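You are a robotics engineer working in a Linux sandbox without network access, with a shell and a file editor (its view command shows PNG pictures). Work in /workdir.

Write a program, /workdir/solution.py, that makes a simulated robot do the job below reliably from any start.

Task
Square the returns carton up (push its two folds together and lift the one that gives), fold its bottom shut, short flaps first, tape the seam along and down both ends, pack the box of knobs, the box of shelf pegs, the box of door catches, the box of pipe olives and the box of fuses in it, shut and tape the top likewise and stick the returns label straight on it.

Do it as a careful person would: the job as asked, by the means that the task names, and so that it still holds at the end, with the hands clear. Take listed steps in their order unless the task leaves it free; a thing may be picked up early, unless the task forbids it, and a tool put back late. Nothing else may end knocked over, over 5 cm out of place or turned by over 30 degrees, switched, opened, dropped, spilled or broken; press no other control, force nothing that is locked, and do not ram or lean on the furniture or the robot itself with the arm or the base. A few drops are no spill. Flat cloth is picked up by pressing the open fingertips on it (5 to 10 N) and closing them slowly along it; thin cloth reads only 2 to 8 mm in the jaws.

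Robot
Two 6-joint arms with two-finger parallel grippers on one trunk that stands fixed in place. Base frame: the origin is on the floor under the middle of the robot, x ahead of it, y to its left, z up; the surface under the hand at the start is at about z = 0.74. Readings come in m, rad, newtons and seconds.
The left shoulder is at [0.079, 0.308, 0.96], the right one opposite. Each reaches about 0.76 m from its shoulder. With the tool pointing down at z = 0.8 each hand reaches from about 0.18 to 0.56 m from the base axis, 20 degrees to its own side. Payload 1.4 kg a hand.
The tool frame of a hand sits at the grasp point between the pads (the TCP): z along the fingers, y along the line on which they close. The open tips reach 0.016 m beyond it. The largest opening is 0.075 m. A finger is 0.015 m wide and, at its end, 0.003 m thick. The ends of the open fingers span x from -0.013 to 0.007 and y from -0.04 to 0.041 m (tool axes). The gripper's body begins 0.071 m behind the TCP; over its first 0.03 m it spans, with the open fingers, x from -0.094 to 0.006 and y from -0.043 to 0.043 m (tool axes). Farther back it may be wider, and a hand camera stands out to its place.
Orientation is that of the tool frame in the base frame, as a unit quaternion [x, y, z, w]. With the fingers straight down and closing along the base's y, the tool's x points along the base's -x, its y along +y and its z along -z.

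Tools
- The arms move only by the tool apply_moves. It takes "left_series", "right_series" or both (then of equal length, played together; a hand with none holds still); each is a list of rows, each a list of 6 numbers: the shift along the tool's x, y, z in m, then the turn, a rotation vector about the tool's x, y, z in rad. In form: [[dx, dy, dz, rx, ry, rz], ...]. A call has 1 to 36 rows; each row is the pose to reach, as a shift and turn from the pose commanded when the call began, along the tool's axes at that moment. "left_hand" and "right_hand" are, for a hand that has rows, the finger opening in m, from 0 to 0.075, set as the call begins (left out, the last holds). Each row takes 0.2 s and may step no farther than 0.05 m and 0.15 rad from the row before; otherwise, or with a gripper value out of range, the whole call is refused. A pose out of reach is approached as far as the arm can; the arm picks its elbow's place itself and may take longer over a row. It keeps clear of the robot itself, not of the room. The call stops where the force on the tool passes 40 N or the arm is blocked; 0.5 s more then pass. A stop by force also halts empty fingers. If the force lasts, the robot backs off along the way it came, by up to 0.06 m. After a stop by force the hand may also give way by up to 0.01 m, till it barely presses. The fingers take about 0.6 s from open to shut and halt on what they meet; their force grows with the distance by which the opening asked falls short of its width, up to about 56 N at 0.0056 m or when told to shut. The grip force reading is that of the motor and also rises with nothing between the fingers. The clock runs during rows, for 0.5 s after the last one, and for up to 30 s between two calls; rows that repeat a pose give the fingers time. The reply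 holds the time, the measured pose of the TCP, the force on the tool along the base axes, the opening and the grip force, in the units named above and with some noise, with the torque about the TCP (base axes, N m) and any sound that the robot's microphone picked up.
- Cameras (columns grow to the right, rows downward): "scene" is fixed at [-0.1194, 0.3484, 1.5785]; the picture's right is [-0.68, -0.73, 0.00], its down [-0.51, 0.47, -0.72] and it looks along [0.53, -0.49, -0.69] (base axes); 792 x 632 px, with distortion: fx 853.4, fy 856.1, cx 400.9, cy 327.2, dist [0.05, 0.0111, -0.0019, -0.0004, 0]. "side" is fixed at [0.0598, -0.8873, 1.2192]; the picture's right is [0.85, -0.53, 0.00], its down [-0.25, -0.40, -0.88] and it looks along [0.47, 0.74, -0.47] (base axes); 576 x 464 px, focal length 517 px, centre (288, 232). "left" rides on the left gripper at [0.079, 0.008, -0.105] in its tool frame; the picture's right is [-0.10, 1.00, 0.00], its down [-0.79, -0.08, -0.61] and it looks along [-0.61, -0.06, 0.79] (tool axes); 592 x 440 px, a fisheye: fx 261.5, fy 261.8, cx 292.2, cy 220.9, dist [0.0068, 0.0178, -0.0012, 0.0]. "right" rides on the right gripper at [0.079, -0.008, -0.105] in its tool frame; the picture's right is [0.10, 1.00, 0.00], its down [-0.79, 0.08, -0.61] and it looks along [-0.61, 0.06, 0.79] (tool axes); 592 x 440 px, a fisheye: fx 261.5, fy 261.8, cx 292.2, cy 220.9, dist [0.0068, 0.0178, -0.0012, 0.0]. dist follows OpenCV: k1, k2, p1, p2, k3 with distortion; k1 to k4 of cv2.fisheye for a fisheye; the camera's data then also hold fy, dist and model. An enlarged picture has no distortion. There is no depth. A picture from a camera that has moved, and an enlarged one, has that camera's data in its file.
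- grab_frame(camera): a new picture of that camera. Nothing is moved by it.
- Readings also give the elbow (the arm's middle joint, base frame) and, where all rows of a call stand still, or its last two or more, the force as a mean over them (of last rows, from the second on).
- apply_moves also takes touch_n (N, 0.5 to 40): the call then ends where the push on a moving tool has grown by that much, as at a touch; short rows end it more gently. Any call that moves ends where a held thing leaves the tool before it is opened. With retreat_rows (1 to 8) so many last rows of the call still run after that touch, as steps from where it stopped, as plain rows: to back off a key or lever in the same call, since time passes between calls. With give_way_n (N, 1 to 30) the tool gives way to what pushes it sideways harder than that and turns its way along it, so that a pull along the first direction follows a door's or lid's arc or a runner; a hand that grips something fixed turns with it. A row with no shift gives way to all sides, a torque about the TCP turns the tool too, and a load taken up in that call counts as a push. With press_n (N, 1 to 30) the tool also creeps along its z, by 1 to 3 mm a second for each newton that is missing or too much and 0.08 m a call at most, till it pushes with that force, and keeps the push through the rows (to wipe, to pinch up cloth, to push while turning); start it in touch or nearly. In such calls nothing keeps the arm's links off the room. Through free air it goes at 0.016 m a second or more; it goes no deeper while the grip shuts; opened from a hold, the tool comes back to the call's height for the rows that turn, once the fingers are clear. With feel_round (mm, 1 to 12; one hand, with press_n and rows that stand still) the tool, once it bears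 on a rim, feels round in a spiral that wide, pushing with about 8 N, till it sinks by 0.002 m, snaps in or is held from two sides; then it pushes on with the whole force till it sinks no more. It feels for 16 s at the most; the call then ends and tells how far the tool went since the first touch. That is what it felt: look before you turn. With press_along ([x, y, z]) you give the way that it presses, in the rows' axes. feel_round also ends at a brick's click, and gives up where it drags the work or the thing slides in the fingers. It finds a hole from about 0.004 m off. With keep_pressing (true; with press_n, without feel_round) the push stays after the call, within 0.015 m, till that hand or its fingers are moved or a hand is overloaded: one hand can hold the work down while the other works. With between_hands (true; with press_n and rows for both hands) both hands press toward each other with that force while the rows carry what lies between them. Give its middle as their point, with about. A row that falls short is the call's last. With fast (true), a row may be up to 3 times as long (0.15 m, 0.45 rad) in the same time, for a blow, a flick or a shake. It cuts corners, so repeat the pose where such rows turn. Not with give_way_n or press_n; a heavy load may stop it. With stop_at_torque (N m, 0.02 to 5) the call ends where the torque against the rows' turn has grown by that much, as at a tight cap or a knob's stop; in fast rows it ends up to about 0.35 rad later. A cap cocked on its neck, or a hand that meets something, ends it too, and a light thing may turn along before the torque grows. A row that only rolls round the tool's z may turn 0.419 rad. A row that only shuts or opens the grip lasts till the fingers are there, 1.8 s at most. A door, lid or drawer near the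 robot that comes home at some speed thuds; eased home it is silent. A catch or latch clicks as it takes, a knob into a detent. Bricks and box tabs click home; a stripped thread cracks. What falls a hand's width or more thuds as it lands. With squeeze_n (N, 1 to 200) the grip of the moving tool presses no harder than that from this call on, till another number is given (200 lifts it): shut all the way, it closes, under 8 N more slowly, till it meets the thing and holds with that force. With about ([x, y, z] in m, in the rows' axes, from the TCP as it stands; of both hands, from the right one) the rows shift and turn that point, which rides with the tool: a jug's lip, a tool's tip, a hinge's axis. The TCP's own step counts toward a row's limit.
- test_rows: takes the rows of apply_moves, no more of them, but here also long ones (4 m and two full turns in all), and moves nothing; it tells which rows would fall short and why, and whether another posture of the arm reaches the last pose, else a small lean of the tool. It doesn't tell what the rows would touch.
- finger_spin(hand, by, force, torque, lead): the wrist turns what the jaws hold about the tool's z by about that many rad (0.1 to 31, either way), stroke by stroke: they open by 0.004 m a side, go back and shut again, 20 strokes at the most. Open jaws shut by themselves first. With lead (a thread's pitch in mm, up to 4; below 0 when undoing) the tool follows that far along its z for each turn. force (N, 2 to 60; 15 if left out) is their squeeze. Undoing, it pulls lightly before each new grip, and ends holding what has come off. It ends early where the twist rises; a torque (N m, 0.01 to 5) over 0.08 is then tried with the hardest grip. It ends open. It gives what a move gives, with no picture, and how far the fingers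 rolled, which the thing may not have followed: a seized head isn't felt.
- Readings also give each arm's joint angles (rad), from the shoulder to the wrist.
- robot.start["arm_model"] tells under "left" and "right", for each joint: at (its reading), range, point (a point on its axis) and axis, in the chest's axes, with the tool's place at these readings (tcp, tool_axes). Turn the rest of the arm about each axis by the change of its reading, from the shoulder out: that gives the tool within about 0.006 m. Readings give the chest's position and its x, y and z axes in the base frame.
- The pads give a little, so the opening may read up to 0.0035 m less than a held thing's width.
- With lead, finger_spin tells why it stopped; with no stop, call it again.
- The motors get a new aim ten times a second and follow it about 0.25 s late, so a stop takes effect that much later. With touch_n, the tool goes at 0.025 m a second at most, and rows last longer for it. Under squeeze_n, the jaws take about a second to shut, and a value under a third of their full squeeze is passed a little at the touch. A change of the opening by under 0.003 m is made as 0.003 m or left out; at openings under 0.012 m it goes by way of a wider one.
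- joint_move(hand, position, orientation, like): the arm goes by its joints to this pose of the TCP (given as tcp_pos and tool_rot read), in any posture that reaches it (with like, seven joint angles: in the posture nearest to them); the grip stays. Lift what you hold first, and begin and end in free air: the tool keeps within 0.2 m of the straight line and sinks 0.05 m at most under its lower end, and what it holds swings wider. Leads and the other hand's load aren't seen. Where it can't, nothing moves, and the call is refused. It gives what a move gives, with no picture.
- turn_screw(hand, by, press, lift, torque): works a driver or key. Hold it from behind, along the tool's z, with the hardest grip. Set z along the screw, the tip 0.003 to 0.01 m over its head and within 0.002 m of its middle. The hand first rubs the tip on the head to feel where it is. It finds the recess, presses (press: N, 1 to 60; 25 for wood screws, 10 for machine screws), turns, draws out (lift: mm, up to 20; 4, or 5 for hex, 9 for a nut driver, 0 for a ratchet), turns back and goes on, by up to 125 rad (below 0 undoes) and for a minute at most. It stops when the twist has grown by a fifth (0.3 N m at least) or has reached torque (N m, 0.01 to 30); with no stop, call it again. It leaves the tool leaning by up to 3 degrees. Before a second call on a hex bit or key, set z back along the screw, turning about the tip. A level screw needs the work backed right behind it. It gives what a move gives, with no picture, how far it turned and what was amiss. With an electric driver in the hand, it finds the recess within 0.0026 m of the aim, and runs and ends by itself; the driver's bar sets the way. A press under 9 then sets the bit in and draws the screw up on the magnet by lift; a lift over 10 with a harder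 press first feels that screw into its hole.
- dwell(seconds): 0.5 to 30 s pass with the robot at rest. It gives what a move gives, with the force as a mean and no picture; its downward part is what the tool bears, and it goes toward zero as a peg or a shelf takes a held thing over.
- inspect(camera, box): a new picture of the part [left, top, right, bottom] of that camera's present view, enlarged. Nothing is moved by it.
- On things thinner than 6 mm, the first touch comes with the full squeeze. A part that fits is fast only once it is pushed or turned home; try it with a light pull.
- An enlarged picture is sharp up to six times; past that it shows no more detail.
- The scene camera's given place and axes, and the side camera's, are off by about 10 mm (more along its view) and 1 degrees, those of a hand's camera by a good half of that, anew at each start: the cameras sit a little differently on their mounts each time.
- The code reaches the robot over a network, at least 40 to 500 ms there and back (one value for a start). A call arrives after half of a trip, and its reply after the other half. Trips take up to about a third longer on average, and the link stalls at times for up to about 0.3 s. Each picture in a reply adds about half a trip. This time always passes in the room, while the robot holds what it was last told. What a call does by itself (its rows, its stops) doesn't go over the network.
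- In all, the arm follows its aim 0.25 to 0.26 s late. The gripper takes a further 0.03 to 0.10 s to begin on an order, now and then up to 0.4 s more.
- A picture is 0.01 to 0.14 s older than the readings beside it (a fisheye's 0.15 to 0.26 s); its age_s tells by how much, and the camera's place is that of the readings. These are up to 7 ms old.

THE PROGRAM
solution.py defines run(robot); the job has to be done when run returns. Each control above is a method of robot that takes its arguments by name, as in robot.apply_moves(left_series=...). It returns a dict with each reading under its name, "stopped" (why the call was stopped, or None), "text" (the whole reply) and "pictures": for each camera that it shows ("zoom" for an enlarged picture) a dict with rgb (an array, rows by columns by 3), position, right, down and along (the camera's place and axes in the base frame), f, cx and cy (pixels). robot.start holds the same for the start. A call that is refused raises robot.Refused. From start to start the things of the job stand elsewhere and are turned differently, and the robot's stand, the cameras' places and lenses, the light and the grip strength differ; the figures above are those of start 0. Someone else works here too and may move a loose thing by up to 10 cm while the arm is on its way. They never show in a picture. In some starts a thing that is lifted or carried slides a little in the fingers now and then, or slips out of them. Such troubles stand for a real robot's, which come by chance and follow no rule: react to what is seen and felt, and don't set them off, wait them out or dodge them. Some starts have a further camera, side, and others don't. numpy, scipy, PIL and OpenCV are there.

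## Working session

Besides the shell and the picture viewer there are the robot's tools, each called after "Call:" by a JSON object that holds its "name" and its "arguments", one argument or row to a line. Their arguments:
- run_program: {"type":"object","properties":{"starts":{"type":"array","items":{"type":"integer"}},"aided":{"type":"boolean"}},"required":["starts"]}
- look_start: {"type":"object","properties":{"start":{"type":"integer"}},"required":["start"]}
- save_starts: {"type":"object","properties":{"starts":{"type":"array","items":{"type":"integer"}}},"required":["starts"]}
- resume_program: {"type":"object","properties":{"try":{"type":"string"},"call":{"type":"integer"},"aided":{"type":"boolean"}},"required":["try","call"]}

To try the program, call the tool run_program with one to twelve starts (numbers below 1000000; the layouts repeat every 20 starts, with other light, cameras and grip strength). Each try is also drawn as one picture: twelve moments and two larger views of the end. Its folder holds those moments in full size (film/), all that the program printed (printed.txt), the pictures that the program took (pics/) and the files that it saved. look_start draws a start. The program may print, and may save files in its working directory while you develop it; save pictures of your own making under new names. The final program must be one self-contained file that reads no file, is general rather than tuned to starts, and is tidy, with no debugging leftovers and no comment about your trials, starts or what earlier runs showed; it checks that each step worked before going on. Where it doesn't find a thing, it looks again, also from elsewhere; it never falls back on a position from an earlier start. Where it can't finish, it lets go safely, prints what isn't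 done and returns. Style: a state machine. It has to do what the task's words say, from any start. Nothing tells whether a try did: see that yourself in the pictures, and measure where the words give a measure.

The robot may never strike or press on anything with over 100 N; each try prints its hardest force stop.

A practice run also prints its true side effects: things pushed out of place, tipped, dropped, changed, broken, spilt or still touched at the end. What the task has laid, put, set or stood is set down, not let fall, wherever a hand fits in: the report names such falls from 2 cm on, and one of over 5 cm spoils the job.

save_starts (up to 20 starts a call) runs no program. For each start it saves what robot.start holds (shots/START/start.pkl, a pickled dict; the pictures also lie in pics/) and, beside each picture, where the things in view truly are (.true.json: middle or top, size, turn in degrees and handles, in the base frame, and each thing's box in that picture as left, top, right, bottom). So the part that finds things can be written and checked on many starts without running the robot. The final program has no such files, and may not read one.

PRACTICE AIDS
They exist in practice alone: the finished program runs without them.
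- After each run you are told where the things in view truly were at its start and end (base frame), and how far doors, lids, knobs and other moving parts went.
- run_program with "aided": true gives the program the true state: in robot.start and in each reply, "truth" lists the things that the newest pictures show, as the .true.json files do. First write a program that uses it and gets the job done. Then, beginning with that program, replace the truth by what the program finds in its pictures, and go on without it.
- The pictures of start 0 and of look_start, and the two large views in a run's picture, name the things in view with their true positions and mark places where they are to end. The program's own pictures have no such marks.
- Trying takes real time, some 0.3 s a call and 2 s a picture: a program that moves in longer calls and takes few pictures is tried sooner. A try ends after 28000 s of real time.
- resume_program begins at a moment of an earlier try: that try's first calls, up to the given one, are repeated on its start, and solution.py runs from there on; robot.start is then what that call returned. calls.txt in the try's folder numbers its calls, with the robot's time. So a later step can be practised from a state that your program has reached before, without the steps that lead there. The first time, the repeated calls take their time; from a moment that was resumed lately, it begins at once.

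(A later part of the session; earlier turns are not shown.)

```bash
cd /workdir && for s in 223 224 245 228 250 231 254 238 237 226 247 233; do echo "## $s"; grep -E "!!!|  tape |label off|^  taping" runs/068_start$s/trace.txt | cut -c1-170; done
```

```text
## 223
  taping [105] [30] 0.016 | 0.028 [-0.07 -0.  ] [ 0.5   0.   -0.87] | 0.021 [-0.04   0.064] [ 0.56 -0.71 -0.42] | 0.016 [-0.05  0.03] [ 0.55 -0.7  -0.45]
  taping [105] [30] 0.016 | 0.028 [-0.07 -0.  ] [ 0.5   0.   -0.87] | 0.018 [-0.04   0.064] [ 0.59 -0.75 -0.31] | 0.017 [-0.05   0.048] [ 0.58 -0.74 -0.34]
  tape 877788888999999999999888888888888899999999999999999999903???
  tape 9999999999
  tape 9999999999
  taping [105] [30] 0.015 | 0.021 [-0.07 -0.  ] [ 0.42  0.   -0.91] | 0.018 [-0.06   0.064] [ 0.64 -0.7  -0.31] | 0.017 [-0.07   0.048] [ 0.66 -0.51 -0.56]
  taping [105] [30] 0.015 | 0.021 [-0.07 -0.  ] [ 0.42  0.   -0.91] | 0.017 [-0.08   0.064] [ 0.64 -0.7  -0.31] | 0.014 [-0.07   0.048] [ 0.63 -0.7  -0.34]
  tape 654333334444455566667777788888888888888878788788889888999999
  tape 9999999999
  tape 9999999999
  label off [-0.001  0.003 -0.   ] -0.1
## 224
!!! TROUBLE CLEAR the left hand doesn't get down round the fuses
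  taping [105] [30] 0.016 | 0.022 [-0.07  0.  ] [ 0.5   0.   -0.87] | 0.021 [-0.04   0.064] [ 0.64 -0.71 -0.31] | 0.015 [-0.03   0.048] [ 0.63 -0.7  -0.34]
  taping [105] [35] 0.017 | 0.022 [-0.07  0.  ] [ 0.5   0.   -0.87] | 0.016 [-0.04   0.064] [ 0.72 -0.56 -0.42] | 0.015 [-0.07   0.048] [ 0.5  -0.8  -0.34]
  tape ?99999999999999999999999999999999999999999999999999999999999
  tape 9999999999
  tape 9999999999
  taping [105] [30] 0.019 | 0.029 [-0.07 -0.  ] [ 0.42 -0.   -0.91] | 0.019 [-0.08   0.064] [ 0.78 -0.54 -0.31] | 0.011 [-0.07  0.03] [ 0.77 -0.54 -0.34]
  taping [105] [30] 0.018 | 0.029 [-0.07 -0.  ] [ 0.42 -0.   -0.91] | 0.018 [-0.1    0.064] [ 0.78 -0.54 -0.31] | 0.004 [-0.07  0.03] [ 0.73 -0.51 -0.45]
!!! TROUBLE TOP_TAPE stopped in row 5 (right hand): the held thing left the tool
  taping [105] [30] 0.019 | 0.017 [-0.05 -0.  ] [ 0.5  -0.   -0.87] | 0.015 [-0.08   0.064] [ 0.78 -0.55 -0.31] | 0.011 [-0.07  0.03] [ 0.73 -0.51 -0.45]
!!! TROUBLE TOP_TAPE stopped in row 4 (right hand): the held thing left the tool
  taping [105] [30] 0.019 | 0.029 [-0.07 -0.  ] [ 0.42 -0.   -0.91] | 0.018 [-0.08   0.064] [ 0.74 -0.52 -0.42] | 0.011 [-0.07  0.03] [ 0.77 -0.54 -0.34]
!!! TROUBLE TOP_TAPE stopped in row 4 (right hand): the held thing left the tool
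  taping [105] [30] 0.019 | 0.017 [-0.05 -0.  ] [ 0.42 -0.   -0.91] | 0.016 [-0.1    0.064] [ 0.64 -0.64 -0.42] | 0.013 [-0.07   0.048] [ 0.73 -0.51 -0.45]
  taping [105] [30] 0.018 | 0.017 [-0.05 -0.  ] [ 0.42 -0.   -0.91] | 0.016 [-0.1    0.064] [ 0.69 -0.49 -0.53] | 0.005 [-0.07   0.048] [ 0.77 -0.54 -0.34]
!!! TROUBLE TOP_TAPE left hand out of reach, approached as far as the arm can
  taping [105] [30] 0.019 | 0.016 [-0.05 -0.  ] [ 0.42  0.   -0.91] | 0.018 [-0.08   0.064] [ 0.74 -0.52 -0.43] | 0.010 [-0.07  0.03] [ 0.77 -0.54 -0.35]
  taping [105] [30] 0.019 | 0.016 [-0.05 -0.  ] [ 0.42  0.   -0.91] | 0.017 [-0.1    0.064] [ 0.74 -0.52 -0.43] | 0.006 [-0.07   0.048] [ 0.85 -0.4  -0.35]
  tape 999999999999999999999999999999999999999999999999999999999999
  tape 9999999999
  tape 9999999999
  label off [-0.003  0.002 -0.   ] 1.6
## 245
  taping [105] [30] 0.019 | 0.022 [-0.07  0.  ] [ 0.5  -0.   -0.87] | 0.018 [-0.06   0.064] [ 0.63 -0.71 -0.31] | 0.014 [-0.07   0.048] [ 0.59 -0.67 -0.45]
  taping [105] [30] 0.016 | 0.022 [-0.07  0.  ] [ 0.5  -0.   -0.87] | 0.019 [-0.08   0.064] [ 0.63 -0.71 -0.31] | 0.011 [-0.07   0.048] [ 0.62 -0.7  -0.34]
  tape 9999888888877777666666666666666777888999999999999999999999??
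  tape 9999999999
  tape 9999999999
  taping [105] [35] 0.009 | 0.018 [-0.07  0.  ] [ 0.34 -0.   -0.94] | 0.016 [-0.08   0.064] [ 0.77 -0.56 -0.31] | 0.014 [-0.07   0.048] [ 0.72 -0.52 -0.45]
  taping [105] [30] 0.015 | 0.017 [-0.07  0.  ] [ 0.42  0.   -0.91] | 0.018 [-0.04   0.064] [ 0.74 -0.6  -0.31] | 0.016 [-0.05   0.048] [ 0.58 -0.67 -0.45]
  taping [105] [30] 0.019 | 0.016 [-0.07 -0.  ] [ 0.5   0.   -0.87] | 0.019 [-0.04   0.064] [ 0.71 -0.64 -0.31] | 0.011 [-0.05   0.012] [ 0.55 -0.7  -0.45]
  taping [105] [35] 0.011 | 0.025 [-0.07 -0.  ] [ 0.42 -0.   -0.91] | 0.020 [-0.06   0.064] [ 0.65 -0.7  -0.31] | 0.013 [-0.07  0.03] [ 0.61 -0.65 -0.45]
  taping [105] [30] 0.023 | 0.015 [-0.07  0.  ] [ 0.5   0.   -0.87] | 0.017 [-0.04   0.064] [ 0.68 -0.66 -0.31] | 0.013 [-0.05   0.012] [ 0.52 -0.72 -0.45]
  taping [105] [35] 0.02 | 0.020 [-0.07  0.  ] [ 0.42 -0.   -0.91] | 0.016 [-0.04   0.064] [ 0.7  -0.57 -0.42] | 0.017 [-0.07   0.048] [ 0.58 -0.67 -0.45]
  taping [105] [35] 0.02 | 0.020 [-0.07  0.  ] [ 0.42 -0.   -0.91] | 0.017 [-0.06   0.064] [ 0.7  -0.57 -0.42] | 0.012 [-0.07   0.048] [ 0.62 -0.71 -0.34]
  tape 322233445554544444444444445555565565555555555566668977899999
  tape 9999999999
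  tape 9999999999
  label off [-0.001 -0.    -0.   ] 0.1
## 228
!!! TROUBLE SQUARE the carton isn't square
!!! TROUBLE SQUARE the arms can't square the carton
!!! TROUBLE SQUARE the arms can't square the carton
!!! TROUBLE SQUARE the arms can't square the carton
!!! TROUBLE SQUARE the arms can't square the carton
## 250
  taping [105] [30] 0.016 | 0.019 [-0.05  0.  ] [ 0.5   0.   -0.87] | 0.017 [-0.06   0.064] [ 0.65 -0.69 -0.31] | 0.012 [-0.07  0.03] [ 0.61 -0.65 -0.45]
  taping [105] [35] 0.016 | 0.019 [-0.05  0.  ] [ 0.5   0.   -0.87] | 0.017 [-0.08   0.064] [ 0.65 -0.69 -0.31] | 0.009 [-0.07   0.048] [ 0.61 -0.65 -0.45]
  tape ?99999999999999999999999999999999999999999999999999999999999
  tape 9999999999
  tape 9999999999
  taping [105] [35] 0.013 | 0.027 [-0.07  0.  ] [ 0.42 -0.   -0.91] | 0.020 [-0.04   0.064] [ 0.64 -0.71 -0.31] | 0.015 [-0.07  0.03] [ 0.55 -0.62 -0.56]
  taping [105] [35] 0.013 | 0.027 [-0.07  0.  ] [ 0.42 -0.   -0.91] | 0.020 [-0.06   0.064] [ 0.64 -0.71 -0.31] | 0.016 [-0.07   0.048] [ 0.6  -0.66 -0.46]
  tape 999999999999999999999999999999999999999999999999999999999999
  tape 9999999999
  tape 9999999999
  label off [-0.003  0.003  0.   ] 1.4
## 231
!!! TROUBLE SURVEY the door catches can't be found
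  taping [105] [30] 0.015 | 0.019 [-0.05  0.  ] [ 0.5   0.   -0.87] | 0.016 [-0.04   0.064] [ 0.54 -0.66 -0.53] | 0.016 [-0.03  0.03] [ 0.46 -0.82 -0.34]
  taping [105] [35] 0.016 | 0.019 [-0.05  0.  ] [ 0.5   0.   -0.87] | 0.017 [-0.04   0.064] [ 0.6  -0.74 -0.31] | 0.016 [-0.05   0.048] [ 0.6  -0.73 -0.34]
  tape 998888877777776667777778899999999999999999999999999999999999
  tape 7776666666
  tape 9999999999
  taping [105] [35] 0.015 | 0.024 [-0.07 -0.  ] [ 0.42 -0.   -0.91] | 0.022 [-0.04   0.064] [ 0.63 -0.71 -0.31] | 0.014 [-0.05  0.03] [ 0.49 -0.8  -0.35]
  taping [105] [35] 0.015 | 0.024 [-0.07 -0.  ] [ 0.42 -0.   -0.91] | 0.016 [-0.04   0.064] [ 0.71 -0.56 -0.43] | 0.016 [-0.07   0.048] [ 0.49 -0.8  -0.35]
  tape 988777766666676667777889999999999999999999999999999999999999
  tape 9999999999
  tape 9999999999
  label off [ 0.001 -0.001 -0.   ] 0.3
## 254
!!! TROUBLE CLEAR there is no way to move the fuses aside
!!! TROUBLE CLEAR there is no way to move the fuses aside
!!! TROUBLE CLEAR there is no way to move the fuses aside
!!! TROUBLE CLEAR there is no way to move the fuses aside
!!! TROUBLE CLEAR there is no way to move the fuses aside
## 238
  taping [105] [30] 0.02 | 0.027 [-0.07  0.  ] [ 0.5   0.   -0.87] | 0.016 [-0.1    0.064] [ 0.6  -0.68 -0.42] | 0.011 [-0.07   0.048] [ 0.62 -0.7  -0.34]
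  taping [105] [30] 0.017 | 0.027 [-0.07  0.  ] [ 0.5   0.   -0.87] | 0.017 [-0.1    0.064] [ 0.74 -0.59 -0.31] | 0.004 [-0.07   0.048] [ 0.62 -0.7  -0.34]
  tape 988889999999999999999999999999999999999999999999999999999999
  tape 9999999999
  tape 9999999999
  taping [105] [30] 0.015 | 0.025 [-0.07  0.  ] [ 0.42  0.   -0.91] | 0.017 [-0.04   0.064] [ 0.75 -0.59 -0.31] | 0.016 [-0.07   0.048] [ 0.59 -0.66 -0.46]
  taping [105] [30] 0.015 | 0.025 [-0.07  0.  ] [ 0.42  0.   -0.91] | 0.017 [-0.06   0.064] [ 0.75 -0.59 -0.31] | 0.016 [-0.07   0.048] [ 0.63 -0.7  -0.34]
  tape 999999999999999999999999999999999999999999999999999999999999
  tape 9999999999
  tape 9999999999
  label off [ 0.002 -0.006  0.   ] -0.9
## 237
  taping [105] [30] 0.022 | 0.015 [-0.07 -0.  ] [ 0.57  0.   -0.82] | 0.016 [-0.04   0.064] [ 0.69 -0.59 -0.42] | 0.016 [-0.07   0.048] [ 0.6  -0.72 -0.34]
  taping [105] [30] 0.019 | 0.015 [-0.07 -0.  ] [ 0.57  0.   -0.82] | 0.017 [-0.06   0.064] [ 0.73 -0.62 -0.31] | 0.012 [-0.07   0.048] [ 0.6  -0.72 -0.34]
  tape 999999999999999999999999999999999999999999999999999999999999
  tape 9999998898
  tape 9999999999
  taping [105] [30] 0.021 | 0.016 [-0.07 -0.  ] [ 0.5   0.   -0.87] | 0.020 [-0.1    0.064] [ 0.75 -0.58 -0.31] | 0.013 [-0.07   0.048] [ 0.74 -0.57 -0.34]
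  taping [105] [30] 0.021 | 0.016 [-0.07 -0.  ] [ 0.5   0.   -0.87] | 0.015 [-0.1    0.064] [ 0.75 -0.58 -0.31] | 0.001 [-0.07   0.048] [ 0.74 -0.57 -0.34]
!!! TROUBLE TOP_TAPE the left hand has slid off the seam
  taping [105] [30] 0.026 | 0.016 [-0.07 -0.  ] [ 0.5   0.   -0.87] | 0.007 [-0.1    0.064] [ 0.74 -0.52 -0.42] | -0.000 [-0.07  0.03] [ 0.61 -0.28 -0.74]
  taping [105] [30] 0.015 | 0.016 [-0.07 -0.  ] [ 0.5  -0.12 -0.86] | 0.018 [-0.08   0.064] [ 0.74 -0.6  -0.31] | 0.016 [-0.07   0.048] [ 0.62 -0.71 -0.34]
  taping [95] [30] 0.018 | 0.014 [-0.07 -0.  ] [ 0.5  -0.12 -0.86] | 0.017 [-0.04   0.064] [ 0.67 -0.61 -0.42] | 0.013 [-0.07  0.03] [ 0.55 -0.7  -0.45]
  taping [105] [35] 0.012 | 0.017 [-0.07 -0.  ] [ 0.5   0.   -0.87] | 0.016 [-0.08   0.064] [ 0.76 -0.57 -0.31] | 0.008 [-0.07   0.048] [ 0.64 -0.69 -0.34]
  taping [95] [30] 0.001 | 0.012 [-0.07 -0.  ] [ 0.5  -0.12 -0.86] | 0.017 [-0.04   0.064] [ 0.65 -0.63 -0.42] | 0.015 [-0.07  0.03] [ 0.6  -0.58 -0.56]
!!! TROUBLE TOP_TAPE the right hand has missed the flap
  taping [105] [30] 0.024 | 0.011 [-0.07  0.  ] [ 0.55 -0.15 -0.82] | -0.010 [-0.1    0.064] [ 0.86 -0.28 -0.42] | -0.011 [-0.07  0.03] [ 0.73 -0.39 -0.56]
  taping [105] [30] 0.015 | 0.015 [-0.07  0.  ] [ 0.5  -0.   -0.87] | 0.017 [-0.08   0.064] [ 0.59 -0.68 -0.42] | 0.016 [-0.07   0.048] [ 0.62 -0.71 -0.34]
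  taping [95] [30] 0.018 | 0.014 [-0.07 -0.  ] [ 0.5  -0.12 -0.86] | 0.018 [-0.04   0.064] [ 0.71 -0.64 -0.31] | 0.013 [-0.07  0.03] [ 0.55 -0.7  -0.45]
  taping [105] [35] 0.012 | 0.017 [-0.07 -0.  ] [ 0.5   0.   -0.87] | 0.017 [-0.08   0.064] [ 0.76 -0.57 -0.31] | 0.008 [-0.07   0.048] [ 0.71 -0.54 -0.45]
  taping [95] [30] 0.001 | 0.012 [-0.07 -0.  ] [ 0.5  -0.12 -0.86] | 0.020 [-0.04   0.064] [ 0.68 -0.66 -0.31] | 0.015 [-0.07  0.03] [ 0.6  -0.58 -0.56]
  taping [105] [30] 0.02 | 0.016 [-0.07 -0.  ] [ 0.5  -0.12 -0.86] | 0.017 [-0.08   0.064] [ 0.75 -0.59 -0.31] | 0.010 [-0.07  0.03] [ 0.74 -0.58 -0.34]
  taping [105] [30] 0.015 | 0.015 [-0.07  0.  ] [ 0.5  -0.   -0.87] | 0.017 [-0.08   0.064] [ 0.59 -0.68 -0.42] | 0.016 [-0.07   0.048] [ 0.62 -0.71 -0.34]
  taping [95] [30] 0.018 | 0.014 [-0.07 -0.  ] [ 0.5  -0.12 -0.86] | 0.018 [-0.04   0.064] [ 0.71 -0.64 -0.31] | 0.013 [-0.07  0.03] [ 0.55 -0.7  -0.45]
  taping [105] [35] 0.011 | 0.016 [-0.07 -0.  ] [ 0.5   0.   -0.87] | 0.016 [-0.08   0.064] [ 0.76 -0.57 -0.31] | 0.008 [-0.07   0.048] [ 0.71 -0.54 -0.45]
  taping [95] [30] 0.001 | 0.012 [-0.07 -0.  ] [ 0.5  -0.12 -0.86] | 0.020 [-0.04   0.064] [ 0.68 -0.66 -0.31] | 0.015 [-0.07  0.03] [ 0.6  -0.58 -0.56]
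  taping [105] [30] 0.019 | 0.016 [-0.07  0.  ] [ 0.5  -0.12 -0.86] | 0.017 [-0.1    0.064] [ 0.71 -0.56 -0.42] | 0.004 [-0.07   0.048] [ 0.74 -0.58 -0.34]
  tape 788888999999999999999999999999999999999999999999999999999999
  tape 9999999999
  tape 9999999999
  label off [0.002 0.001 0.   ] 0.5
## 226
  taping [105] [30] 0.024 | 0.027 [-0.07  0.  ] [ 0.5  -0.   -0.87] | 0.018 [-0.04   0.064] [ 0.54 -0.72 -0.42] | 0.016 [-0.05  0.03] [ 0.42 -0.84 -0.34]
  taping [105] [30] 0.021 | 0.027 [-0.07  0.  ] [ 0.5  -0.   -0.87] | 0.016 [-0.04   0.064] [ 0.57 -0.76 -0.31] | 0.017 [-0.05   0.048] [ 0.56 -0.75 -0.34]
  tape 99999999999988888888888888899999999999999999999999999999998?
  tape 9999999999
  tape 9999999999
!!! TROUBLE TURN the carton isn't seen
!!! TROUBLE TURN the carton isn't seen
!!! TROUBLE TURN the carton isn't seen
!!! TROUBLE TURN the carton isn't seen
!!! TROUBLE TURN the carton isn't seen
## 247
  taping [105] [30] 0.02 | 0.022 [-0.07 -0.  ] [ 0.5   0.   -0.87] | 0.019 [-0.04   0.064] [ 0.61 -0.73 -0.31] | 0.015 [-0.03   0.048] [ 0.61 -0.72 -0.34]
  taping [105] [30] 0.017 | 0.022 [-0.07 -0.  ] [ 0.5   0.   -0.87] | 0.017 [-0.04   0.064] [ 0.61 -0.73 -0.31] | 0.017 [-0.07   0.048] [ 0.57 -0.68 -0.45]
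  tape 999999999999999999999999999999999999999999999999999999999999
  tape 9999999999
  tape 9999999999
  taping [105] [35] 0.016 | 0.027 [-0.07  0.  ] [ 0.42 -0.   -0.91] | 0.017 [-0.04   0.064] [ 0.62 -0.72 -0.31] | 0.016 [-0.05  0.03] [ 0.58 -0.68 -0.45]
  taping [105] [35] 0.016 | 0.027 [-0.07  0.  ] [ 0.42 -0.   -0.91] | 0.017 [-0.04   0.064] [ 0.73 -0.61 -0.31] | 0.016 [-0.05   0.048] [ 0.61 -0.72 -0.34]
  tape 999998777777778889999999999999999999999999999999999999999999
  tape 9999999999
  tape 9999999999
  label off [-0.001  0.005 -0.   ] -0.2
## 233
  taping [105] [30] 0.018 | 0.014 [-0.07  0.  ] [ 0.57  0.   -0.82] | 0.016 [-0.06   0.064] [ 0.63 -0.72 -0.31] | 0.012 [-0.07   0.048] [ 0.62 -0.71 -0.34]
  taping [105] [30] 0.015 | 0.014 [-0.07  0.  ] [ 0.57  0.   -0.82] | 0.019 [-0.08   0.064] [ 0.63 -0.72 -0.31] | 0.010 [-0.07   0.048] [ 0.62 -0.71 -0.34]
  tape 999999999999999999999999999999999999999999999999999999999999
  tape 9999999999
  tape 9999999999
!!! TROUBLE PACK right hand out of reach, approached as far as the arm can
!!! TROUBLE PACK right hand out of reach, approached as far as the arm can
!!! TROUBLE PACK right hand out of reach, approached as far as the arm can
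!!! TROUBLE PACK right hand out of reach, approached as far as the arm can
!!! TROUBLE PACK right hand out of reach, approached as far as the arm can
```

```bash
cd /workdir && cat src/j_carton.py
```

```text
# ----------------------------------------------------------------------------
# Making up the carton: squaring it, standing it on end, folding its flaps and turning it over.
# ----------------------------------------------------------------------------
BOTTOM_SITES = (0.425, 0.47), (-0.15, -0.11), (-50, -48)
TOP_SITES = (0.46, 0.48), (-0.155, -0.145), (-52, -46)
FOLD_PUSH, HARD_PUSH, CLASP = 13, 27, 8.5
END = LENGTH / 2 + BOARD


def standing_carton(site):
    """The open tube on its flaps, at a place on the table."""
    return Carton(site).grounded()


def open_carton(site):
    """The carton with its bottom shut, at a place on the table."""
    return Carton(site).folded(range(4), SHUT).upended().placed(site).grounded()


def hull(T):
    """One block round a carton with its flaps straight."""
    return block(T, LENGTH + 0.03, WIDTH + 0.01, 2 * (HINGE[1] + FLAP))


def fold_fingers(carton, angle, shift, left_lean, left_out, right_out, place, force=0.0, steep=None, off=0.0):
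    """Both closed hands at the folds of a lying carton whose corners stand at some angles (degrees).
    Gives for each hand its poses and its push."""
    u = heading(yaw_of(axis(carton.T, 0)))
    v = np.cross(Z, u)
    foot = origin(carton.wall(3)) * (1, 1, 0) + (TABLE + BOARD) * Z + times(shift, u) + times(place, v)
    left_fold = foot - LENGTH / 2 * u
    right_fold = foot + LENGTH / 2 * u + WIDTH * (times(np.cos(rad(angle)), u) + times(np.sin(rad(angle)), Z))

    def leaning(lean, out):
        return axes(times(np.sin(rad(lean)), u) + times(out, v) - times(np.cos(rad(lean)), Z), x=-v)

    R = leaning(np.interp(angle, (2, 20, 45, 90, 120), (0, 7, 15, 32, 38)), right_out)
    deep = np.interp(angle, (2, 14, 45, 100), (0.007, 0.012, 0.02, 0.028))
    right = tip_at(right_fold - times(0.003 + 0.2 * deep + off, R[..., 1]) + times(deep, R[..., 2]), R)
    R = leaning(left_lean + (45 - left_lean) * np.interp(angle, (14, 100), (0, 1)), left_out)
    left = tip_at(left_fold - times(0.004 + off, u) + times(np.interp(angle, (45, 75), (0, 0.016)), Z), R)
    down = rad(np.interp(angle, (0, 60, 105), (0, 24.6, 69)) if steep is None else steep)
    push = times(force, -times(np.cos(down), u) - times(np.sin(down), Z))
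    stay = (times(np.minimum(-dot(push, u) * np.interp(angle, (20, 45), (0.8, 1)), 17), u)
            - times(np.interp(angle, (24, 60), (14, 0)) * np.minimum(np.divide(force, 8), 1), Z))
    return {"left": (left, stay), "right": (right, push)}


def flap_pinch(slant, face, place, back=0.0):
    """The tool on a flap's edge, in the flap's frame: slanted in its plane, at a place along it."""
    z = vec(np.sin(slant), 0, -np.cos(slant))
    return pose(vec(place, 0, FLAP - 0.012) - times(back, z), axes(z, y=times(face, Y)))


def flap_pinches(side, slants):
    half = (WIDTH, LENGTH)[side % 2] / 2 - 0.02
    slant, face, share = choices(rad(slants), (1, -1), (0, -0.5, 0.5, 1))
    place = np.where(share == 1, -np.sign(slant), share) * half
    return flap_pinch(slant, face, place), (0.002 * np.abs(slant) + 0.03 * np.abs(place))[:, 0]


def apart(carton, side):
    """A carton's blocks but for one upper flap, and that flap."""
    blocks = carton.blocks()
    flap = blocks.pop(3 * side + 1)
    return blocks, [flap]


def flap_tips(carton, side, angles):
    """Where a fingertip bears on the outside of a flap."""
    return at(carton.flap(side, rad(angles)), (0, -0.004, 0.066))


def wall_finger(hand, R, half, lines, force=0.0, off=0.0):
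    """A closed hand on its side of a carton that reaches some way along some lines: its poses and its push."""
    out = -SIDE[hand] * axis(lines, 0)
    return tip_at(origin(lines) + out * (half - 0.001 + off), R), force * (0.06 * Z - out)


class Folding(Boxing):
    def choose_site(self, ideal, behind):
        """A place for the carton near the ideal ones (a table of x, y and heading), with some room behind."""
        (front, _), _ = self.table
        xs, ys, yaws = ideal
        x, y, yaw = choices(xs[0] + np.arange(-0.03, 0.1, 0.005), ys[0] + np.arange(-0.07, 0.07, 0.005), np.arange(-66, -40, 2))
        sites = lying(x, y, TABLE, rad(yaw))
        foot = at(sites, vec(*choices((-1, 1), (-1, 1)), 0)[:, 0] * (LENGTH / 2, WIDTH / 2, 0))
        swing = at(sites, ground((-0.13, 0.13), (-0.1, behind), 0.05, 0.02).reshape(-1, 3))
        fixed = off_blocks(swing, self.blocks((*FIXTURES, "carton", *BOXES))).min(1)
        cost = (np.abs(x - xs[0]) + 0.7 * np.abs(y - np.interp(x, xs, ys)) + 0.002 * np.abs(yaw - np.interp(x, xs, yaws)))[:, 0]
        cost += 5 * np.maximum(front - 0.03 - foot[..., 0].min(1), 0) + 5 * np.maximum(0.015 - fixed, 0)
        site = sites[np.argmin(cost), 0]
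        note("site", origin(site).round(3), deg(yaw_of(axis(site, 0))).round(), cost.min().round(3))  # DEV
        return site

    def keep_out(self):
        """Where no box may lie while the carton is squared, stood up and turned over."""
        wall = level(self.carton.wall(3) @ pose(R=rot(X, -SHUT)), TABLE)
        way = between(wall @ pose((0.03, 0.03, 0)), self.bottom_site, np.linspace(0.3, 1, 4))
        return [block(wall @ pose((-LENGTH / 2 - 0.02, 0, 0)), 0.05, 0.07, 0.2), *(block(T, 0.26, 0.19, 0.2) for T in way),
                block(wall @ pose((LENGTH / 2 + WIDTH + 0.03, -0.05, 0)), 0.1, 0.25, 0.2),
                block(self.bottom_site @ pose((0, 0.02, 0)), 0.28, 0.25, 0.2), block(self.top_site, 0.29, 0.23, 0.2),
                block(self.bottom_site @ pose((0.15, 0, 0)), 0.2, 0.2, 0.2)]

    def plan_squaring(self):
        """How far the carton is shifted, how far off the folds the fingers come down, how they lean and where they bear."""
        carton, others = self.carton, self.blocks((*FIXTURES, "carton"))
        u = axis(carton.T, 0)
        shifts = np.arange(0, 0.13, 0.02)
        bent = Carton(carton.T, rad(140))
        bent = bent.placed(shifted(bent.T, origin(carton.wall(3)) - origin(bent.wall(3))))
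        P = np.concatenate([at(T, vec(*choices(*[np.linspace(-1, 1, 9)] * 2), 0)[:, 0, [0, 2, 1]] * half)
                            for T, half in bent.blocks()[6:9]])
        room = off_blocks(P + times(shifts, u)[:, None], others).min(1)
        shift = shifts[np.argmax(np.minimum(room, 0.02) - 0.01 * np.abs(shifts - 0.02))]
        left_lean, left_out, right_out, place, off = choices((15, 23, 31, 39), (0.1, 0.3, 0.5), (0.1, 0.25, 0.4, 0.55),
                                                             (0, -0.025, 0.025), (0.014, 0.007))
        angle = np.array([2, 21, 45, 70, 105, 137])
        fingers = fold_fingers(carton, angle, shift * np.interp(angle, (70, 105), (0, 1)), left_lean, left_out, right_out,
                               place, vec(FOLD_PUSH, HARD_PUSH - 2, 7, 5.5, 5.5, 6))
        before = fold_fingers(carton, angle[:1], 0, left_lean, left_out, right_out, place, off=off)
        scores = []
        for hand, (poses, push) in fingers.items():
            count = len(angle) - (hand == "left")
            poses, push = chained(raised(before[hand][0], 0.04), poses[:, :count]), np.insert(push[:count], 0, 0, 0)
            scores.append(self.rate(hand, poses, but=("table", "carton"), gripped=self.room["table"],
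                                    wrench=np.hstack([push, 0 * push])))
        cost = 0.0004 * (left_lean - 15) + 0.004 * (left_out + right_out) + 0.08 * np.abs(place) - 0.3 * off
        k = best(np.minimum(np.min(scores, 0), 0.012) - cost[:, 0] + self.whim(len(cost)) + 0.008, "square the carton")
        note("  squaring", shift, off[k], left_lean[k], left_out[k], right_out[k], place[k], scores[0][k].round(3), scores[1][k].round(3))  # DEV
        return shift, off[k, 0], [v[k, 0] for v in (left_lean, left_out, right_out, place)]

    def open_out(self):
        """Pushes the flat carton's folds together, lifts the right one, and bends the corners well past square."""
        shift, off, style = self.plan_squaring()

        def fingers(angle, force=0.0, hands=HANDS, **more):
            angle = np.atleast_1d(angle).astype(float)
            moved = shift * (1 if "steep" in more else np.interp(angle, (max(start, 70), 105), (0, 1)))
            found = fold_fingers(carton, angle, moved, *style, force, **more)
            return {hand: Path(*found[hand]) for hand in hands}

        def follow(angles):
            self.move(fingers(angles, np.minimum(FOLD_PUSH, 5 / np.sin(rad(np.minimum(angles, 65))))), speed=0.05, turn=0.4)
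            for hand in HANDS:
                if norm(self.off_course(hand)) > 0.06:
                    raise Trouble(f"the {hand} finger has lost its fold")

        def span():
            return norm(at(self.arms["left"].now, TIP) - at(self.arms["right"].now, TIP))

        carton = self.carton
        start = max(deg(carton.corner), 2)
        self.travel({hand: raised(path.poses[0], 0.05) for hand, path in fingers(start, off=off).items()}, dict.fromkeys(HANDS, 0))
        self.confirm_carton()
        carton = self.carton
        self.move({hand: raised(path.poses, vec(0.03, 0.005)) for hand, path in fingers(start, off=off).items()})
        self.settle(*HANDS)
        if max(self.off_course(hand)[2] for hand in HANDS) > 0.012:
            raise Trouble("a finger doesn't get down beside its fold")
        self.move({hand: raised(path.poses, -0.002) for hand, path in fingers(start, off=0.7 * off).items()}, speed=0.05)
        self.move(fingers(start, 3), speed=0.05)
        flat = span()
        for most in (HARD_PUSH, HARD_PUSH + 3, HARD_PUSH + 6) if start < 10 else ():
            follow(np.linspace(2, 12, 5))
            self.move(fingers(vec(15, 18, 21, 24, 27), vec(18, most - 4, most, most - 5, 12)), speed=0.15, brief=True)
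            follow(np.linspace(30, 42, 5))
            note("  span", round(flat, 4), round(span(), 4))  # DEV
            if span() < flat - 0.008:
                break
        else:
            if start < 10:
                raise Trouble("neither fold gives")
        u = axis(carton.T, 0)
        self.eyes.expect(self.lying_tube(shifted(carton.wall(3), shift * u), rad(85)), carton_doubt(0.012, 0.06, 0.08))
        follow(np.linspace(max(start, 45 * (start < 10)), 105, 20))
        left = self.arms["left"].now
        self.move({"left": chained(shifted(left, 0.02 * (Z - u)), shifted(left, 0.14 * Z - 0.1 * u))})
        most = 137 + 2 * min(self.tries[self.state], 3)
        self.move(fingers(np.arange(105, most + 1, 2), 6, ["right"], steep=75), speed=0.05, hold=10)
        angles = np.arange(most, 84, -4)
        self.move(fingers(angles, np.interp(angles, (90, most), (0, 6)), ["right"], steep=75), speed=0.06)
        self.move({"right": shifted(self.arms["right"].goal, 0.05 * Z + 0.03 * u)})

    def lying_tube(self, wall, corner):
        tube = Carton(self.carton.T, corner)
        return tube.placed(shifted(tube.T, origin(wall) - origin(tube.wall(3))))

    def shapes(self):
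        carton = self.carton
        bends = (2, 16, 32, 50, 68, 85, 102) if self.state <= State.STAND and not self.on_end() else ()
        rolls = (0, 1, 2, -1) if self.state is State.TURN else (0, 1) if State.STAND <= self.state < State.BOTTOM_TAPE else ()
        return [carton, *(self.lying_tube(carton.wall(3), rad(bend)) for bend in bends),
                *(carton.placed(level(carton.T, TABLE) @ pose(R=rot(X, k * SHUT))).grounded() for k in rolls)]

    def square(self):
        if self.carton.corner < rad(78):
            self.open_out()
            self.stand_back()
            self.watch(sure=0.8)
        if self.carton.corner < rad(78):
            raise Trouble("the carton isn't square")

    def tipping(self, tilt, low, high):
        """The lying tube's poses as it is tipped onto its far end by some angles (degrees) and carried to the site."""
        edge = vec(0, -WIDTH / 2 - BOARD, -HINGE[1] - FLAP)
        start = lying(*at(self.carton.T, edge)[:2], TABLE, yaw_of(axis(self.carton.T, 0)))
        s = np.clip((tilt - low) / (high - low), 0, 1)
        foot = raised(between(start, self.site @ pose(edge * Y), s), np.interp(s, (0, 0.2, 0.8, 1), (0, 0.015, 0.015, 0)))
        return foot @ pose(R=rot(X, rad(90 - tilt))) @ pose(-edge)

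    def standing(self, grip, tilt, low, high):
        """The tool's poses on the uppermost flap as the tube is tipped. It turns only from low to high."""
        flap = inv(self.carton.T) @ self.carton.flap(1, self.carton.flaps[1, 1])
        turned, placed = (self.tipping(t, low, high) @ flap @ grip for t in (np.clip(tilt, low, high), tilt))
        return pose(origin(placed), turned[..., :3, :3])

    def plan_standing(self):
        grips, cost = flap_pinches(1, np.arange(-60, 61, 10))
        plans = []
        for hand, low, high in [(hand, low, high) for hand in HANDS for low in (15, 28, 38) for high in (70, 80)]:
            room = 1
            for tilt in (0, low, (low + high) / 2, high, 90):
                poses = self.standing(grips, np.array([tilt], float), low, high)
                solid, flap = apart(self.carton.placed(self.tipping(tilt, low, high)), 1)
                poses = chained(backed(poses, 0.04), poses) if tilt in (0, 90) else poses
                room = np.minimum(room, self.rate(hand, poses, 0.04, ["carton"], solid, gripped=flap))
            score = np.minimum(room, 0.015) - 1.5 * cost + 0.0001 * (high - low) - 0.005 * (low > 30) + self.whim(len(cost))
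            plans.append((score.max(), hand, grips[np.argmax(score), 0], low, high))
        return plans[best(np.array([plan[0] for plan in plans]) + 0.006, "stand the carton up")][1:]

    def stand(self):
        """Stands the tube on its top flaps, by its uppermost bottom flap. That is pinched for the middle part
        of the way; before and after, it lies loosely between the fingers."""
        hand, grip, low, high = self.plan_standing()
        note("  stand", hand, low, high, origin(grip).round(3), axis(grip, 2).round(2))  # DEV

        def poses(*tilts):
            return self.standing(grip, np.hstack(tilts).astype(float), low, high)

        tilts = np.linspace(0, 90, 7)
        self.approach(hand, chained(backed(poses(0), 0.045), poses(tilts)), 0.06,
                      sweep=[hull(T) for T in self.tipping(tilts, low, high)])
        self.confirm_carton()
        self.move({hand: chained(backed(poses(0), 0.03), poses(0))}, speed=0.08)
        self.move({hand: poses(3)}, speed=0.03, grip={hand: 0.022 if low < 30 else 0.03})
        self.move({hand: poses(np.linspace(3, low, 6))}, speed=0.06, grip={hand: 0}, squeeze_n=10)
        self.pinch(hand)
        self.arms[hand].take(CARTON_WEIGHT, at(inv(poses(low)[0]), origin(self.tipping(low, low, high))))
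        self.move({hand: poses(np.linspace(low, high, 11)[1:-1])}, turn=0.5)
        self.arms[hand].let_go()
        self.move({hand: poses(high)}, speed=0.04)
        self.move({hand: poses(np.linspace(high, 90, 6))}, speed=0.06, grip={hand: 0.024})
        self.move({hand: backed(poses(90), 0.045)}, speed=0.06, grip={hand: 0.06})
        upright = Carton(self.tipping(90, low, high), self.carton.corner)
< truncated lines 258-283 >
... np.minimum(room, 0.015) - cost
            plans.append((score.max() + 0.006, hand, grips[np.argmax(score), 0]))
        plan = max(plans, key=lambda plan: plan[0])
        note("  pinch", why, side, plan[1], round(plan[0], 4), origin(plan[2]).round(3), axis(plan[2], 2).round(2))  # DEV
        return plan

    def take_flap(self, hand, side, grip, later, sweep=()):
        """Pinches a flap, with the other arm clear of the poses that are to follow."""
        def pinching():
            return self.carton.flap(side, self.carton.flaps[1, side]) @ grip

        self.approach(hand, chained(backed(pinching(), 0.045), later), 0.05, sweep=sweep)
        self.confirm_carton()
        self.move({hand: chained(backed(pinching(), 0.03), pinching())}, speed=0.08)
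        self.pinch(hand)

    def set_at(self, site):
        """The carton as it would stand at a place on the table."""
        return self.carton.placed(raised(site, origin(self.carton.T)[2] - TABLE))

    def draw_to(self, goal):
        """Draws the carton to where it is to stand: by a long flap or, if it is shut, between two fingertips."""
        def on_way(share):
            return self.carton.placed(between(self.carton.T, goal.T, share))

        if self.least(LONG) > 70:
            return self.slide(goal)
        plans = [(*self.plan_pinch(side, [self.carton, on_way(0.5), goal], "centre"), side) for side in LONG]
        _, hand, grip, side = plans[best(np.array([plan[0] for plan in plans]), "draw the carton into place")]
        self.take_flap(hand, side, grip, goal.flap(side, self.carton.flaps[1, side]) @ grip, goal.blocks())
        way = np.array([on_way(share).flap(side, self.carton.flaps[1, side]) @ grip for share in np.linspace(0, 1, 6)])
        self.move({hand: way}, speed=0.06, turn=0.4, hold=1)
        self.move({hand: backed(way[-1], 0.045)}, speed=0.06, grip={hand: 0.05})
        self.eyes.expect(on_way(1), carton_doubt(0.01, 0.06, 0.04, {side: 0.1}))
        self.watch()

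    def overhang(self, carton):
        return self.table[0][0] - corners(carton.blocks()[::3])[:, 0].min()

    def draw_off(self, name):
        """Draws the carton away from a box, if that lets a hand get at the box."""
        goals = [self.carton.placed(T) for T in shifted(self.carton.T, 0.045 * heading(rad(np.arange(0, 360, 30))))]
        score = [min(off_blocks(spread(goal.blocks()[::3]), self.blocks((*FIXTURES, "carton"))).min(), 0.04 - self.overhang(goal),
                     max(self.reach_of(hand, name, self.things[name].T[None], ANY_LEAN, but=["carton"], solid=goal.blocks())[0]
                         for hand in HANDS)) for goal in goals]
        if max(score) > 0.004:
            self.draw_to(goals[int(np.argmax(score))])

    def centre(self):
        """Draws the carton to the site, unless it is there."""
        for _ in range(3):
            goal = self.set_at(self.site)
            distance, angle = gap(self.carton.T, goal.T)
            if (max(distance, 0.15 * angle) < (0.016 if self.tries[self.state] else 0.028)
                    and self.overhang(self.carton) < max(0.035, self.overhang(goal) + 0.01)):
                return
            self.draw_to(goal)

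    def crease(self, side):
        """Pinches a flap and turns it in, so that its crease gives."""
        start = self.carton.flaps[1, side]
        for angle in rad([[45], [58, 45]][side % 2]):
            score, hand, grip = self.plan_pinch(side, [self.carton.folded([side], a) for a in np.linspace(start, angle, 3)], "crease")
            if score > 0.004:
                break
        best(np.array([score]), "fold a flap")
        rest, (down, twist) = 0.43 * angle, [(4, 0.3), (5, 0.45)][side % 2]
        self.take_flap(hand, side, grip, self.carton.flap(side, np.linspace(start, angle, 3)) @ grip)
        hinge = axis(self.carton.hinge(side), 0)
        poses = self.carton.flap(side, np.linspace(self.carton.flaps[1, side], angle, 12)[1:]) @ grip
        self.move({hand: Path(poses, -down * Z, NOWHERE, -twist * hinge)}, speed=0.05, turn=0.45, hold=3)
        loose = self.carton.flap(side, rest) @ grip
        self.move({hand: loose}, speed=0.06, grip={hand: 0.05})
        self.move({hand: backed(loose, 0.045)})
        self.eyes.expect(self.carton.folded([side], rest), carton_doubt(0.008, 0.06, 0.05, {side: 0.15}))
        self.watch()

    def plan_push(self, sides, angles):
        """For each hand, the tool axes with which its fingertip can push its flap through some angles."""
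        carton, found = self.carton, {}
        R = aimed(*choices(rad(np.arange(-180, 180, 20)), rad(np.arange(10, 61, 10)), rad(np.arange(-180, 180, 30))))
        for hand, side in sides.items():
            poses = tip_at(flap_tips(carton, side, angles), R)
            room = self.rate(hand, backed(poses[:, :1], 0.05))
            for i, angle in enumerate(angles):
                bent = carton.folded(sides.values(), rad(angle + 8)).blocks()
                room = np.minimum(room, self.rate(hand, poses[:, i:i + 1], but=["carton"], touched=bent + self.load()))
            score = np.minimum(room, 0.015) + 0.004 * np.minimum(R[:, 0, :, 2] @ axis(carton.wall(side), 1), 0.5) + self.whim(len(R))
            keep = np.argsort(-score)[:200:2]
            arm = self.arms[hand]
            found[hand] = R[keep, 0], score[keep], arm.balls(arm.linkage.inverse(poses[keep])[0], 0)
        (left, left_score, (P, radii)), (right, right_score, (others, _)) = found["left"], found["right"]
        wide = radii + 0.018 * (np.arange(len(radii)) < BODY.start)
        room = np.array([np.minimum(off_balls(own, wide, others, radii), off_balls(own, radii, others, wide)).min(-1) for own in P])
        score = np.minimum(np.minimum.outer(left_score, right_score), room - 0.006) + 0.2 * np.add.outer(left_score, right_score)
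        i, j = np.unravel_index(np.argmax(score), score.shape)
        return score[i, j], {"left": left[i], "right": right[j]}

    def push_pair(self, pair, most, rest):
        """Pushes two opposite flaps in together, to some angle (degrees), and lets them spring back."""
        start = deg(min(self.carton.flaps[1, side] for side in pair)) - 12
        sides = dict(zip(HANDS, sorted(pair, key=lambda side: -origin(self.carton.wall(side))[1])))
        score, R = self.plan_push(sides, np.linspace(start, min(most, 135), 4))
        best(np.array([score + 0.008]), "push two flaps in")

        def fingers(angles, forces=(0.0, 0.0)):
            return {hand: Path(tip_at(flap_tips(self.carton, side, row), R[hand]),
                               times(force, axis(self.carton.flap(side, rad(row)), 1)))
                    for (hand, side), row, force in zip(sides.items(), angles * np.ones((2, 1)), forces)}

        def reached():
            _, y, z = np.transpose([at(inv(self.carton.hinge(side)) @ self.arms[hand].now, TIP) for hand, side in sides.items()])
            note("    tips", (deg(np.arctan2(y, z)) + 3.5).round(), np.hypot(y, z).round(3))  # DEV
            return deg(np.arctan2(y, z)) + 3.5

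        self.travel({hand: backed(path.poses[0], 0.045) for hand, path in fingers(vec(start)).items()}, dict.fromkeys(HANDS, 0))
        self.confirm_carton()
        self.move(fingers(vec(start)))
        aim, angle, forces = start, np.full(2, start), np.full(2, 4.0)
        with contextlib.suppress(Blocked):
            for _ in range(12):
                before, angle = angle, reached()
                stalled = (aim == most) & (angle < before + 2) & ((angle > most - 10) | (forces > 7))
                if np.all((angle > most - 4) | stalled):
                    break
                forces = np.clip(forces + 10 * rad(aim - angle - 4), 2, 10)
                angles = np.linspace(min(max(angle.min(), aim - 10), most), min(most, angle.min() + 30), 7)[1:]
                self.move(fingers(angles, forces), speed=0.09)
                aim = angles[-1]
            self.move(fingers(np.minimum(aim, angle + 8)[:, None], forces), hold=6)
        back = np.linspace(reached(), rest - 25, 12).T
        self.move(fingers(back, np.interp(back, (rest, most), (0, 2))))
        self.eyes.expect(self.carton.folded(pair, rad(rest)), carton_doubt(0.008, 0.06, 0.05, dict.fromkeys(pair, 0.1)))
        self.retreat(HANDS)
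        self.stand_back()
        self.watch()

    def least(self, pair):
        return deg(min(self.carton.flaps[1, side] for side in pair))

    def fold_short(self):
        """Folds the short flaps so far past shut that they stay level."""
        self.centre()
        for side in SHORT:
            if self.least([side]) < 12:
                self.crease(side)
        for most in (149, 160):
            if self.least(SHORT) < 84:
                self.push_pair(SHORT, most, 0.59 * most)
        if self.least(SHORT) < 80:
            raise Trouble("the short flaps don't stay down")

    def fold_long(self):
        """Folds the long flaps so far that one hand can hold both down."""
        self.centre()
        for side in LONG:
            if self.least([side]) < 12:
                self.crease(side)
        if self.least(LONG) < 44:
            self.push_pair(LONG, 92, 52)
        if self.least(LONG) < 40:
            raise Trouble("the long flaps don't stay folded")

    def plan_clasp(self, lines, half=END):
        """How well two fingertips can press on opposite walls of the carton along some lines,
        and a function that gives each hand's poses and push for that."""
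        R = aimed(*choices(rad(np.arange(-180, 180, 15)), rad(np.arange(20, 81, 10)), rad(np.arange(-180, 180, 30))))
        chosen, scores = {}, []
        for hand, arm in self.arms.items():
            room, strain = self.rate(hand, wall_finger(hand, R, half, lines[[0, -1]], off=0.03)[0], but=["carton"]), 0.7
            for line in lines[:, None]:
                poses, push = wall_finger(hand, R, half, line, CLASP)
                wrench, walls = np.hstack([push, 0 * push]), [block(line[0], 2 * half - BOARD, 0.3, 0.3)]
                room = np.minimum(room, self.rate(hand, poses, but=["carton"], touched=walls, wrench=wrench))
                strain = np.maximum(strain, arm.strain(poses, arm.bearing(poses, wrench)[1])[:, 0])
            score = np.minimum(room, 0.012) + 0.01 * R[:, 0, :, 2] @ unit(push[0]) - 0.02 * strain + self.whim(len(R))
            k = int(np.argmax(np.where(room > 0, score, -1)))
            chosen[hand] = R[k, 0]
            scores.append(room[k])
            note("  clasp", hand, room[k].round(3), strain[k].round(2), R[k, 0, :, 2].round(2))  # DEV
        return min(scores), lambda hand, *how: wall_finger(hand, chosen[hand], half, *how)

    def clasp(self, fingers, line):
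        """Presses a fingertip on either side of the carton, where a line in its frame comes out.
        If one of them slides off its spot under the load, it is set on again with a lead."""
        self.travel({hand: fingers(hand, self.carton.T @ line, 0, 0.03)[0] for hand in HANDS}, dict.fromkeys(HANDS, 0))
        self.confirm_carton()
        line = self.carton.T @ line
        self.carry(fingers, line, 0, 0.01, speed=0.1)
        self.settle(*HANDS)
        for last in (False, False, True):
            self.carry(fingers, line, 0)
            self.carry(fingers, line)
            misses = [along(line, (0, 1, 1) * along(inv(line), at(arm.now, TIP) - at(arm.goal, TIP))) for arm in self.arms.values()]
            note("  clasp misses", (1000 * np.array(misses)).round(1).tolist())  # DEV
            if last or np.max(np.abs(misses) * (0.6, 0.6, 1)) < 0.004:
                return
            self.carry(fingers, line, 0, 0.008, speed=0.08)
            for arm, miss in zip(self.arms.values(), misses):
                arm.trim = arm.trim - arm.linkage.step(arm.meant, np.append(np.clip(miss, -0.008, 0.008), NOWHERE))
            self.carry(fingers, line, 0, 0.006)

    def carry(self, fingers, lines, force=CLASP, off=0.0, speed=0.05, hold=0):
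        self.move({hand: Path(*fingers(hand, lines.reshape(-1, 4, 4), force, off)) for hand in HANDS}, speed, hold=hold)

    def unclasp(self, fingers, line, carton):
        self.carry(fingers, line, 0, 0.03, speed=0.06)
        self.eyes.expect(carton, carton_doubt(0.012, 0.06, 0.01, dict.fromkeys(range(4), 0.07)))
        self.stand_back()
        self.watch()

    def slide(self, goal):
        """Slides the shut carton over the table, held by its ends or by its long walls."""
        way = between(self.carton.T, goal.T, np.linspace(0, 1, 7))
        plans = [(*self.plan_clasp(way[::3] @ line, half), line)
                 for line, half in ((pose(), END), (pose(R=rot(Z, -SHUT)), WIDTH / 2 + BOARD))]
        _, fingers, line = plans[best(np.array([plan[0] for plan in plans]), "slide the carton into place")]
        self.clasp(fingers, line)
        self.carry(fingers, way @ line, hold=2)
        self.unclasp(fingers, goal.T @ line, goal)

    def turn_over(self):
        """Lifts the carton between two fingertips that lie toward its open end, so that it swings round,
        carries it to the site and rolls it down onto its taped bottom. While it stands on its flaps,
        the fingertips lie a little to one side, so that it tips."""
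        def lifting():
            start = self.carton.T @ pivot
            height = origin(start)[2]
            return level(start, height) @ pose(vec(0, way * vec(0, 0.015, 0.035, 0.05), vec(0, 0.37, 0.66, 1) * (TABLE + radius + 0.026 - height)))

        way = -1 if axis(self.carton.T, 2) @ axis(self.top_site, 1) > 0.5 else 1
        aside, up = 0.024 * (axis(self.carton.T, 2)[2] < -0.5), 0.04
        pivot, edge = pose((0, way * aside, up)), WIDTH / 2 + BOARD / 2
        radius, last = math.hypot(edge + aside, LID + up), math.atan2(edge + aside, LID + up)
        arc, radii = last * vec(-0.2, 0, 0.25, 0.5, 0.75, 1), radius + vec(0.024, 0.01, -0.003, -0.006, -0.006, -0.005)
        for farther in (0.015, 0, 0.03):
            down = self.top_site @ pose(vec(0, way * (radii * np.sin(arc) - edge) + farther * (way > 0), radii * np.cos(arc)))
            down = chained(down, self.top_site @ pose((0, way * aside, LID + up - 0.004)))
            score, fingers = self.plan_clasp(chained(lifting()[[0, -1]], down[[0, 3, -2, -1]]))
            if score > 0.003:
                break
        best(np.array([score]), "turn the carton over")
        self.clasp(fingers, pivot)
        self.carry(fingers, lifting()[1:], speed=0.04, hold=4)
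        self.hanging()  # DEV
        self.carry(fingers, between(lifting()[-1], down[0], vec(0.5, 1)), speed=0.06)
        self.hanging()  # DEV
        self.carry(fingers, down[1:], speed=0.045)
        self.unclasp(fingers, down[-1], self.carton.placed(self.top_site).grounded())

    def hanging(self):  # DEV
        os.makedirs("see", exist_ok=True); cv2.imwrite(f"see/{self.calls():04d}_hang.jpg", self.robot.grab_frame(camera="scene")["pictures"]["scene"]["rgb"][:, :, ::-1])  # DEV
```

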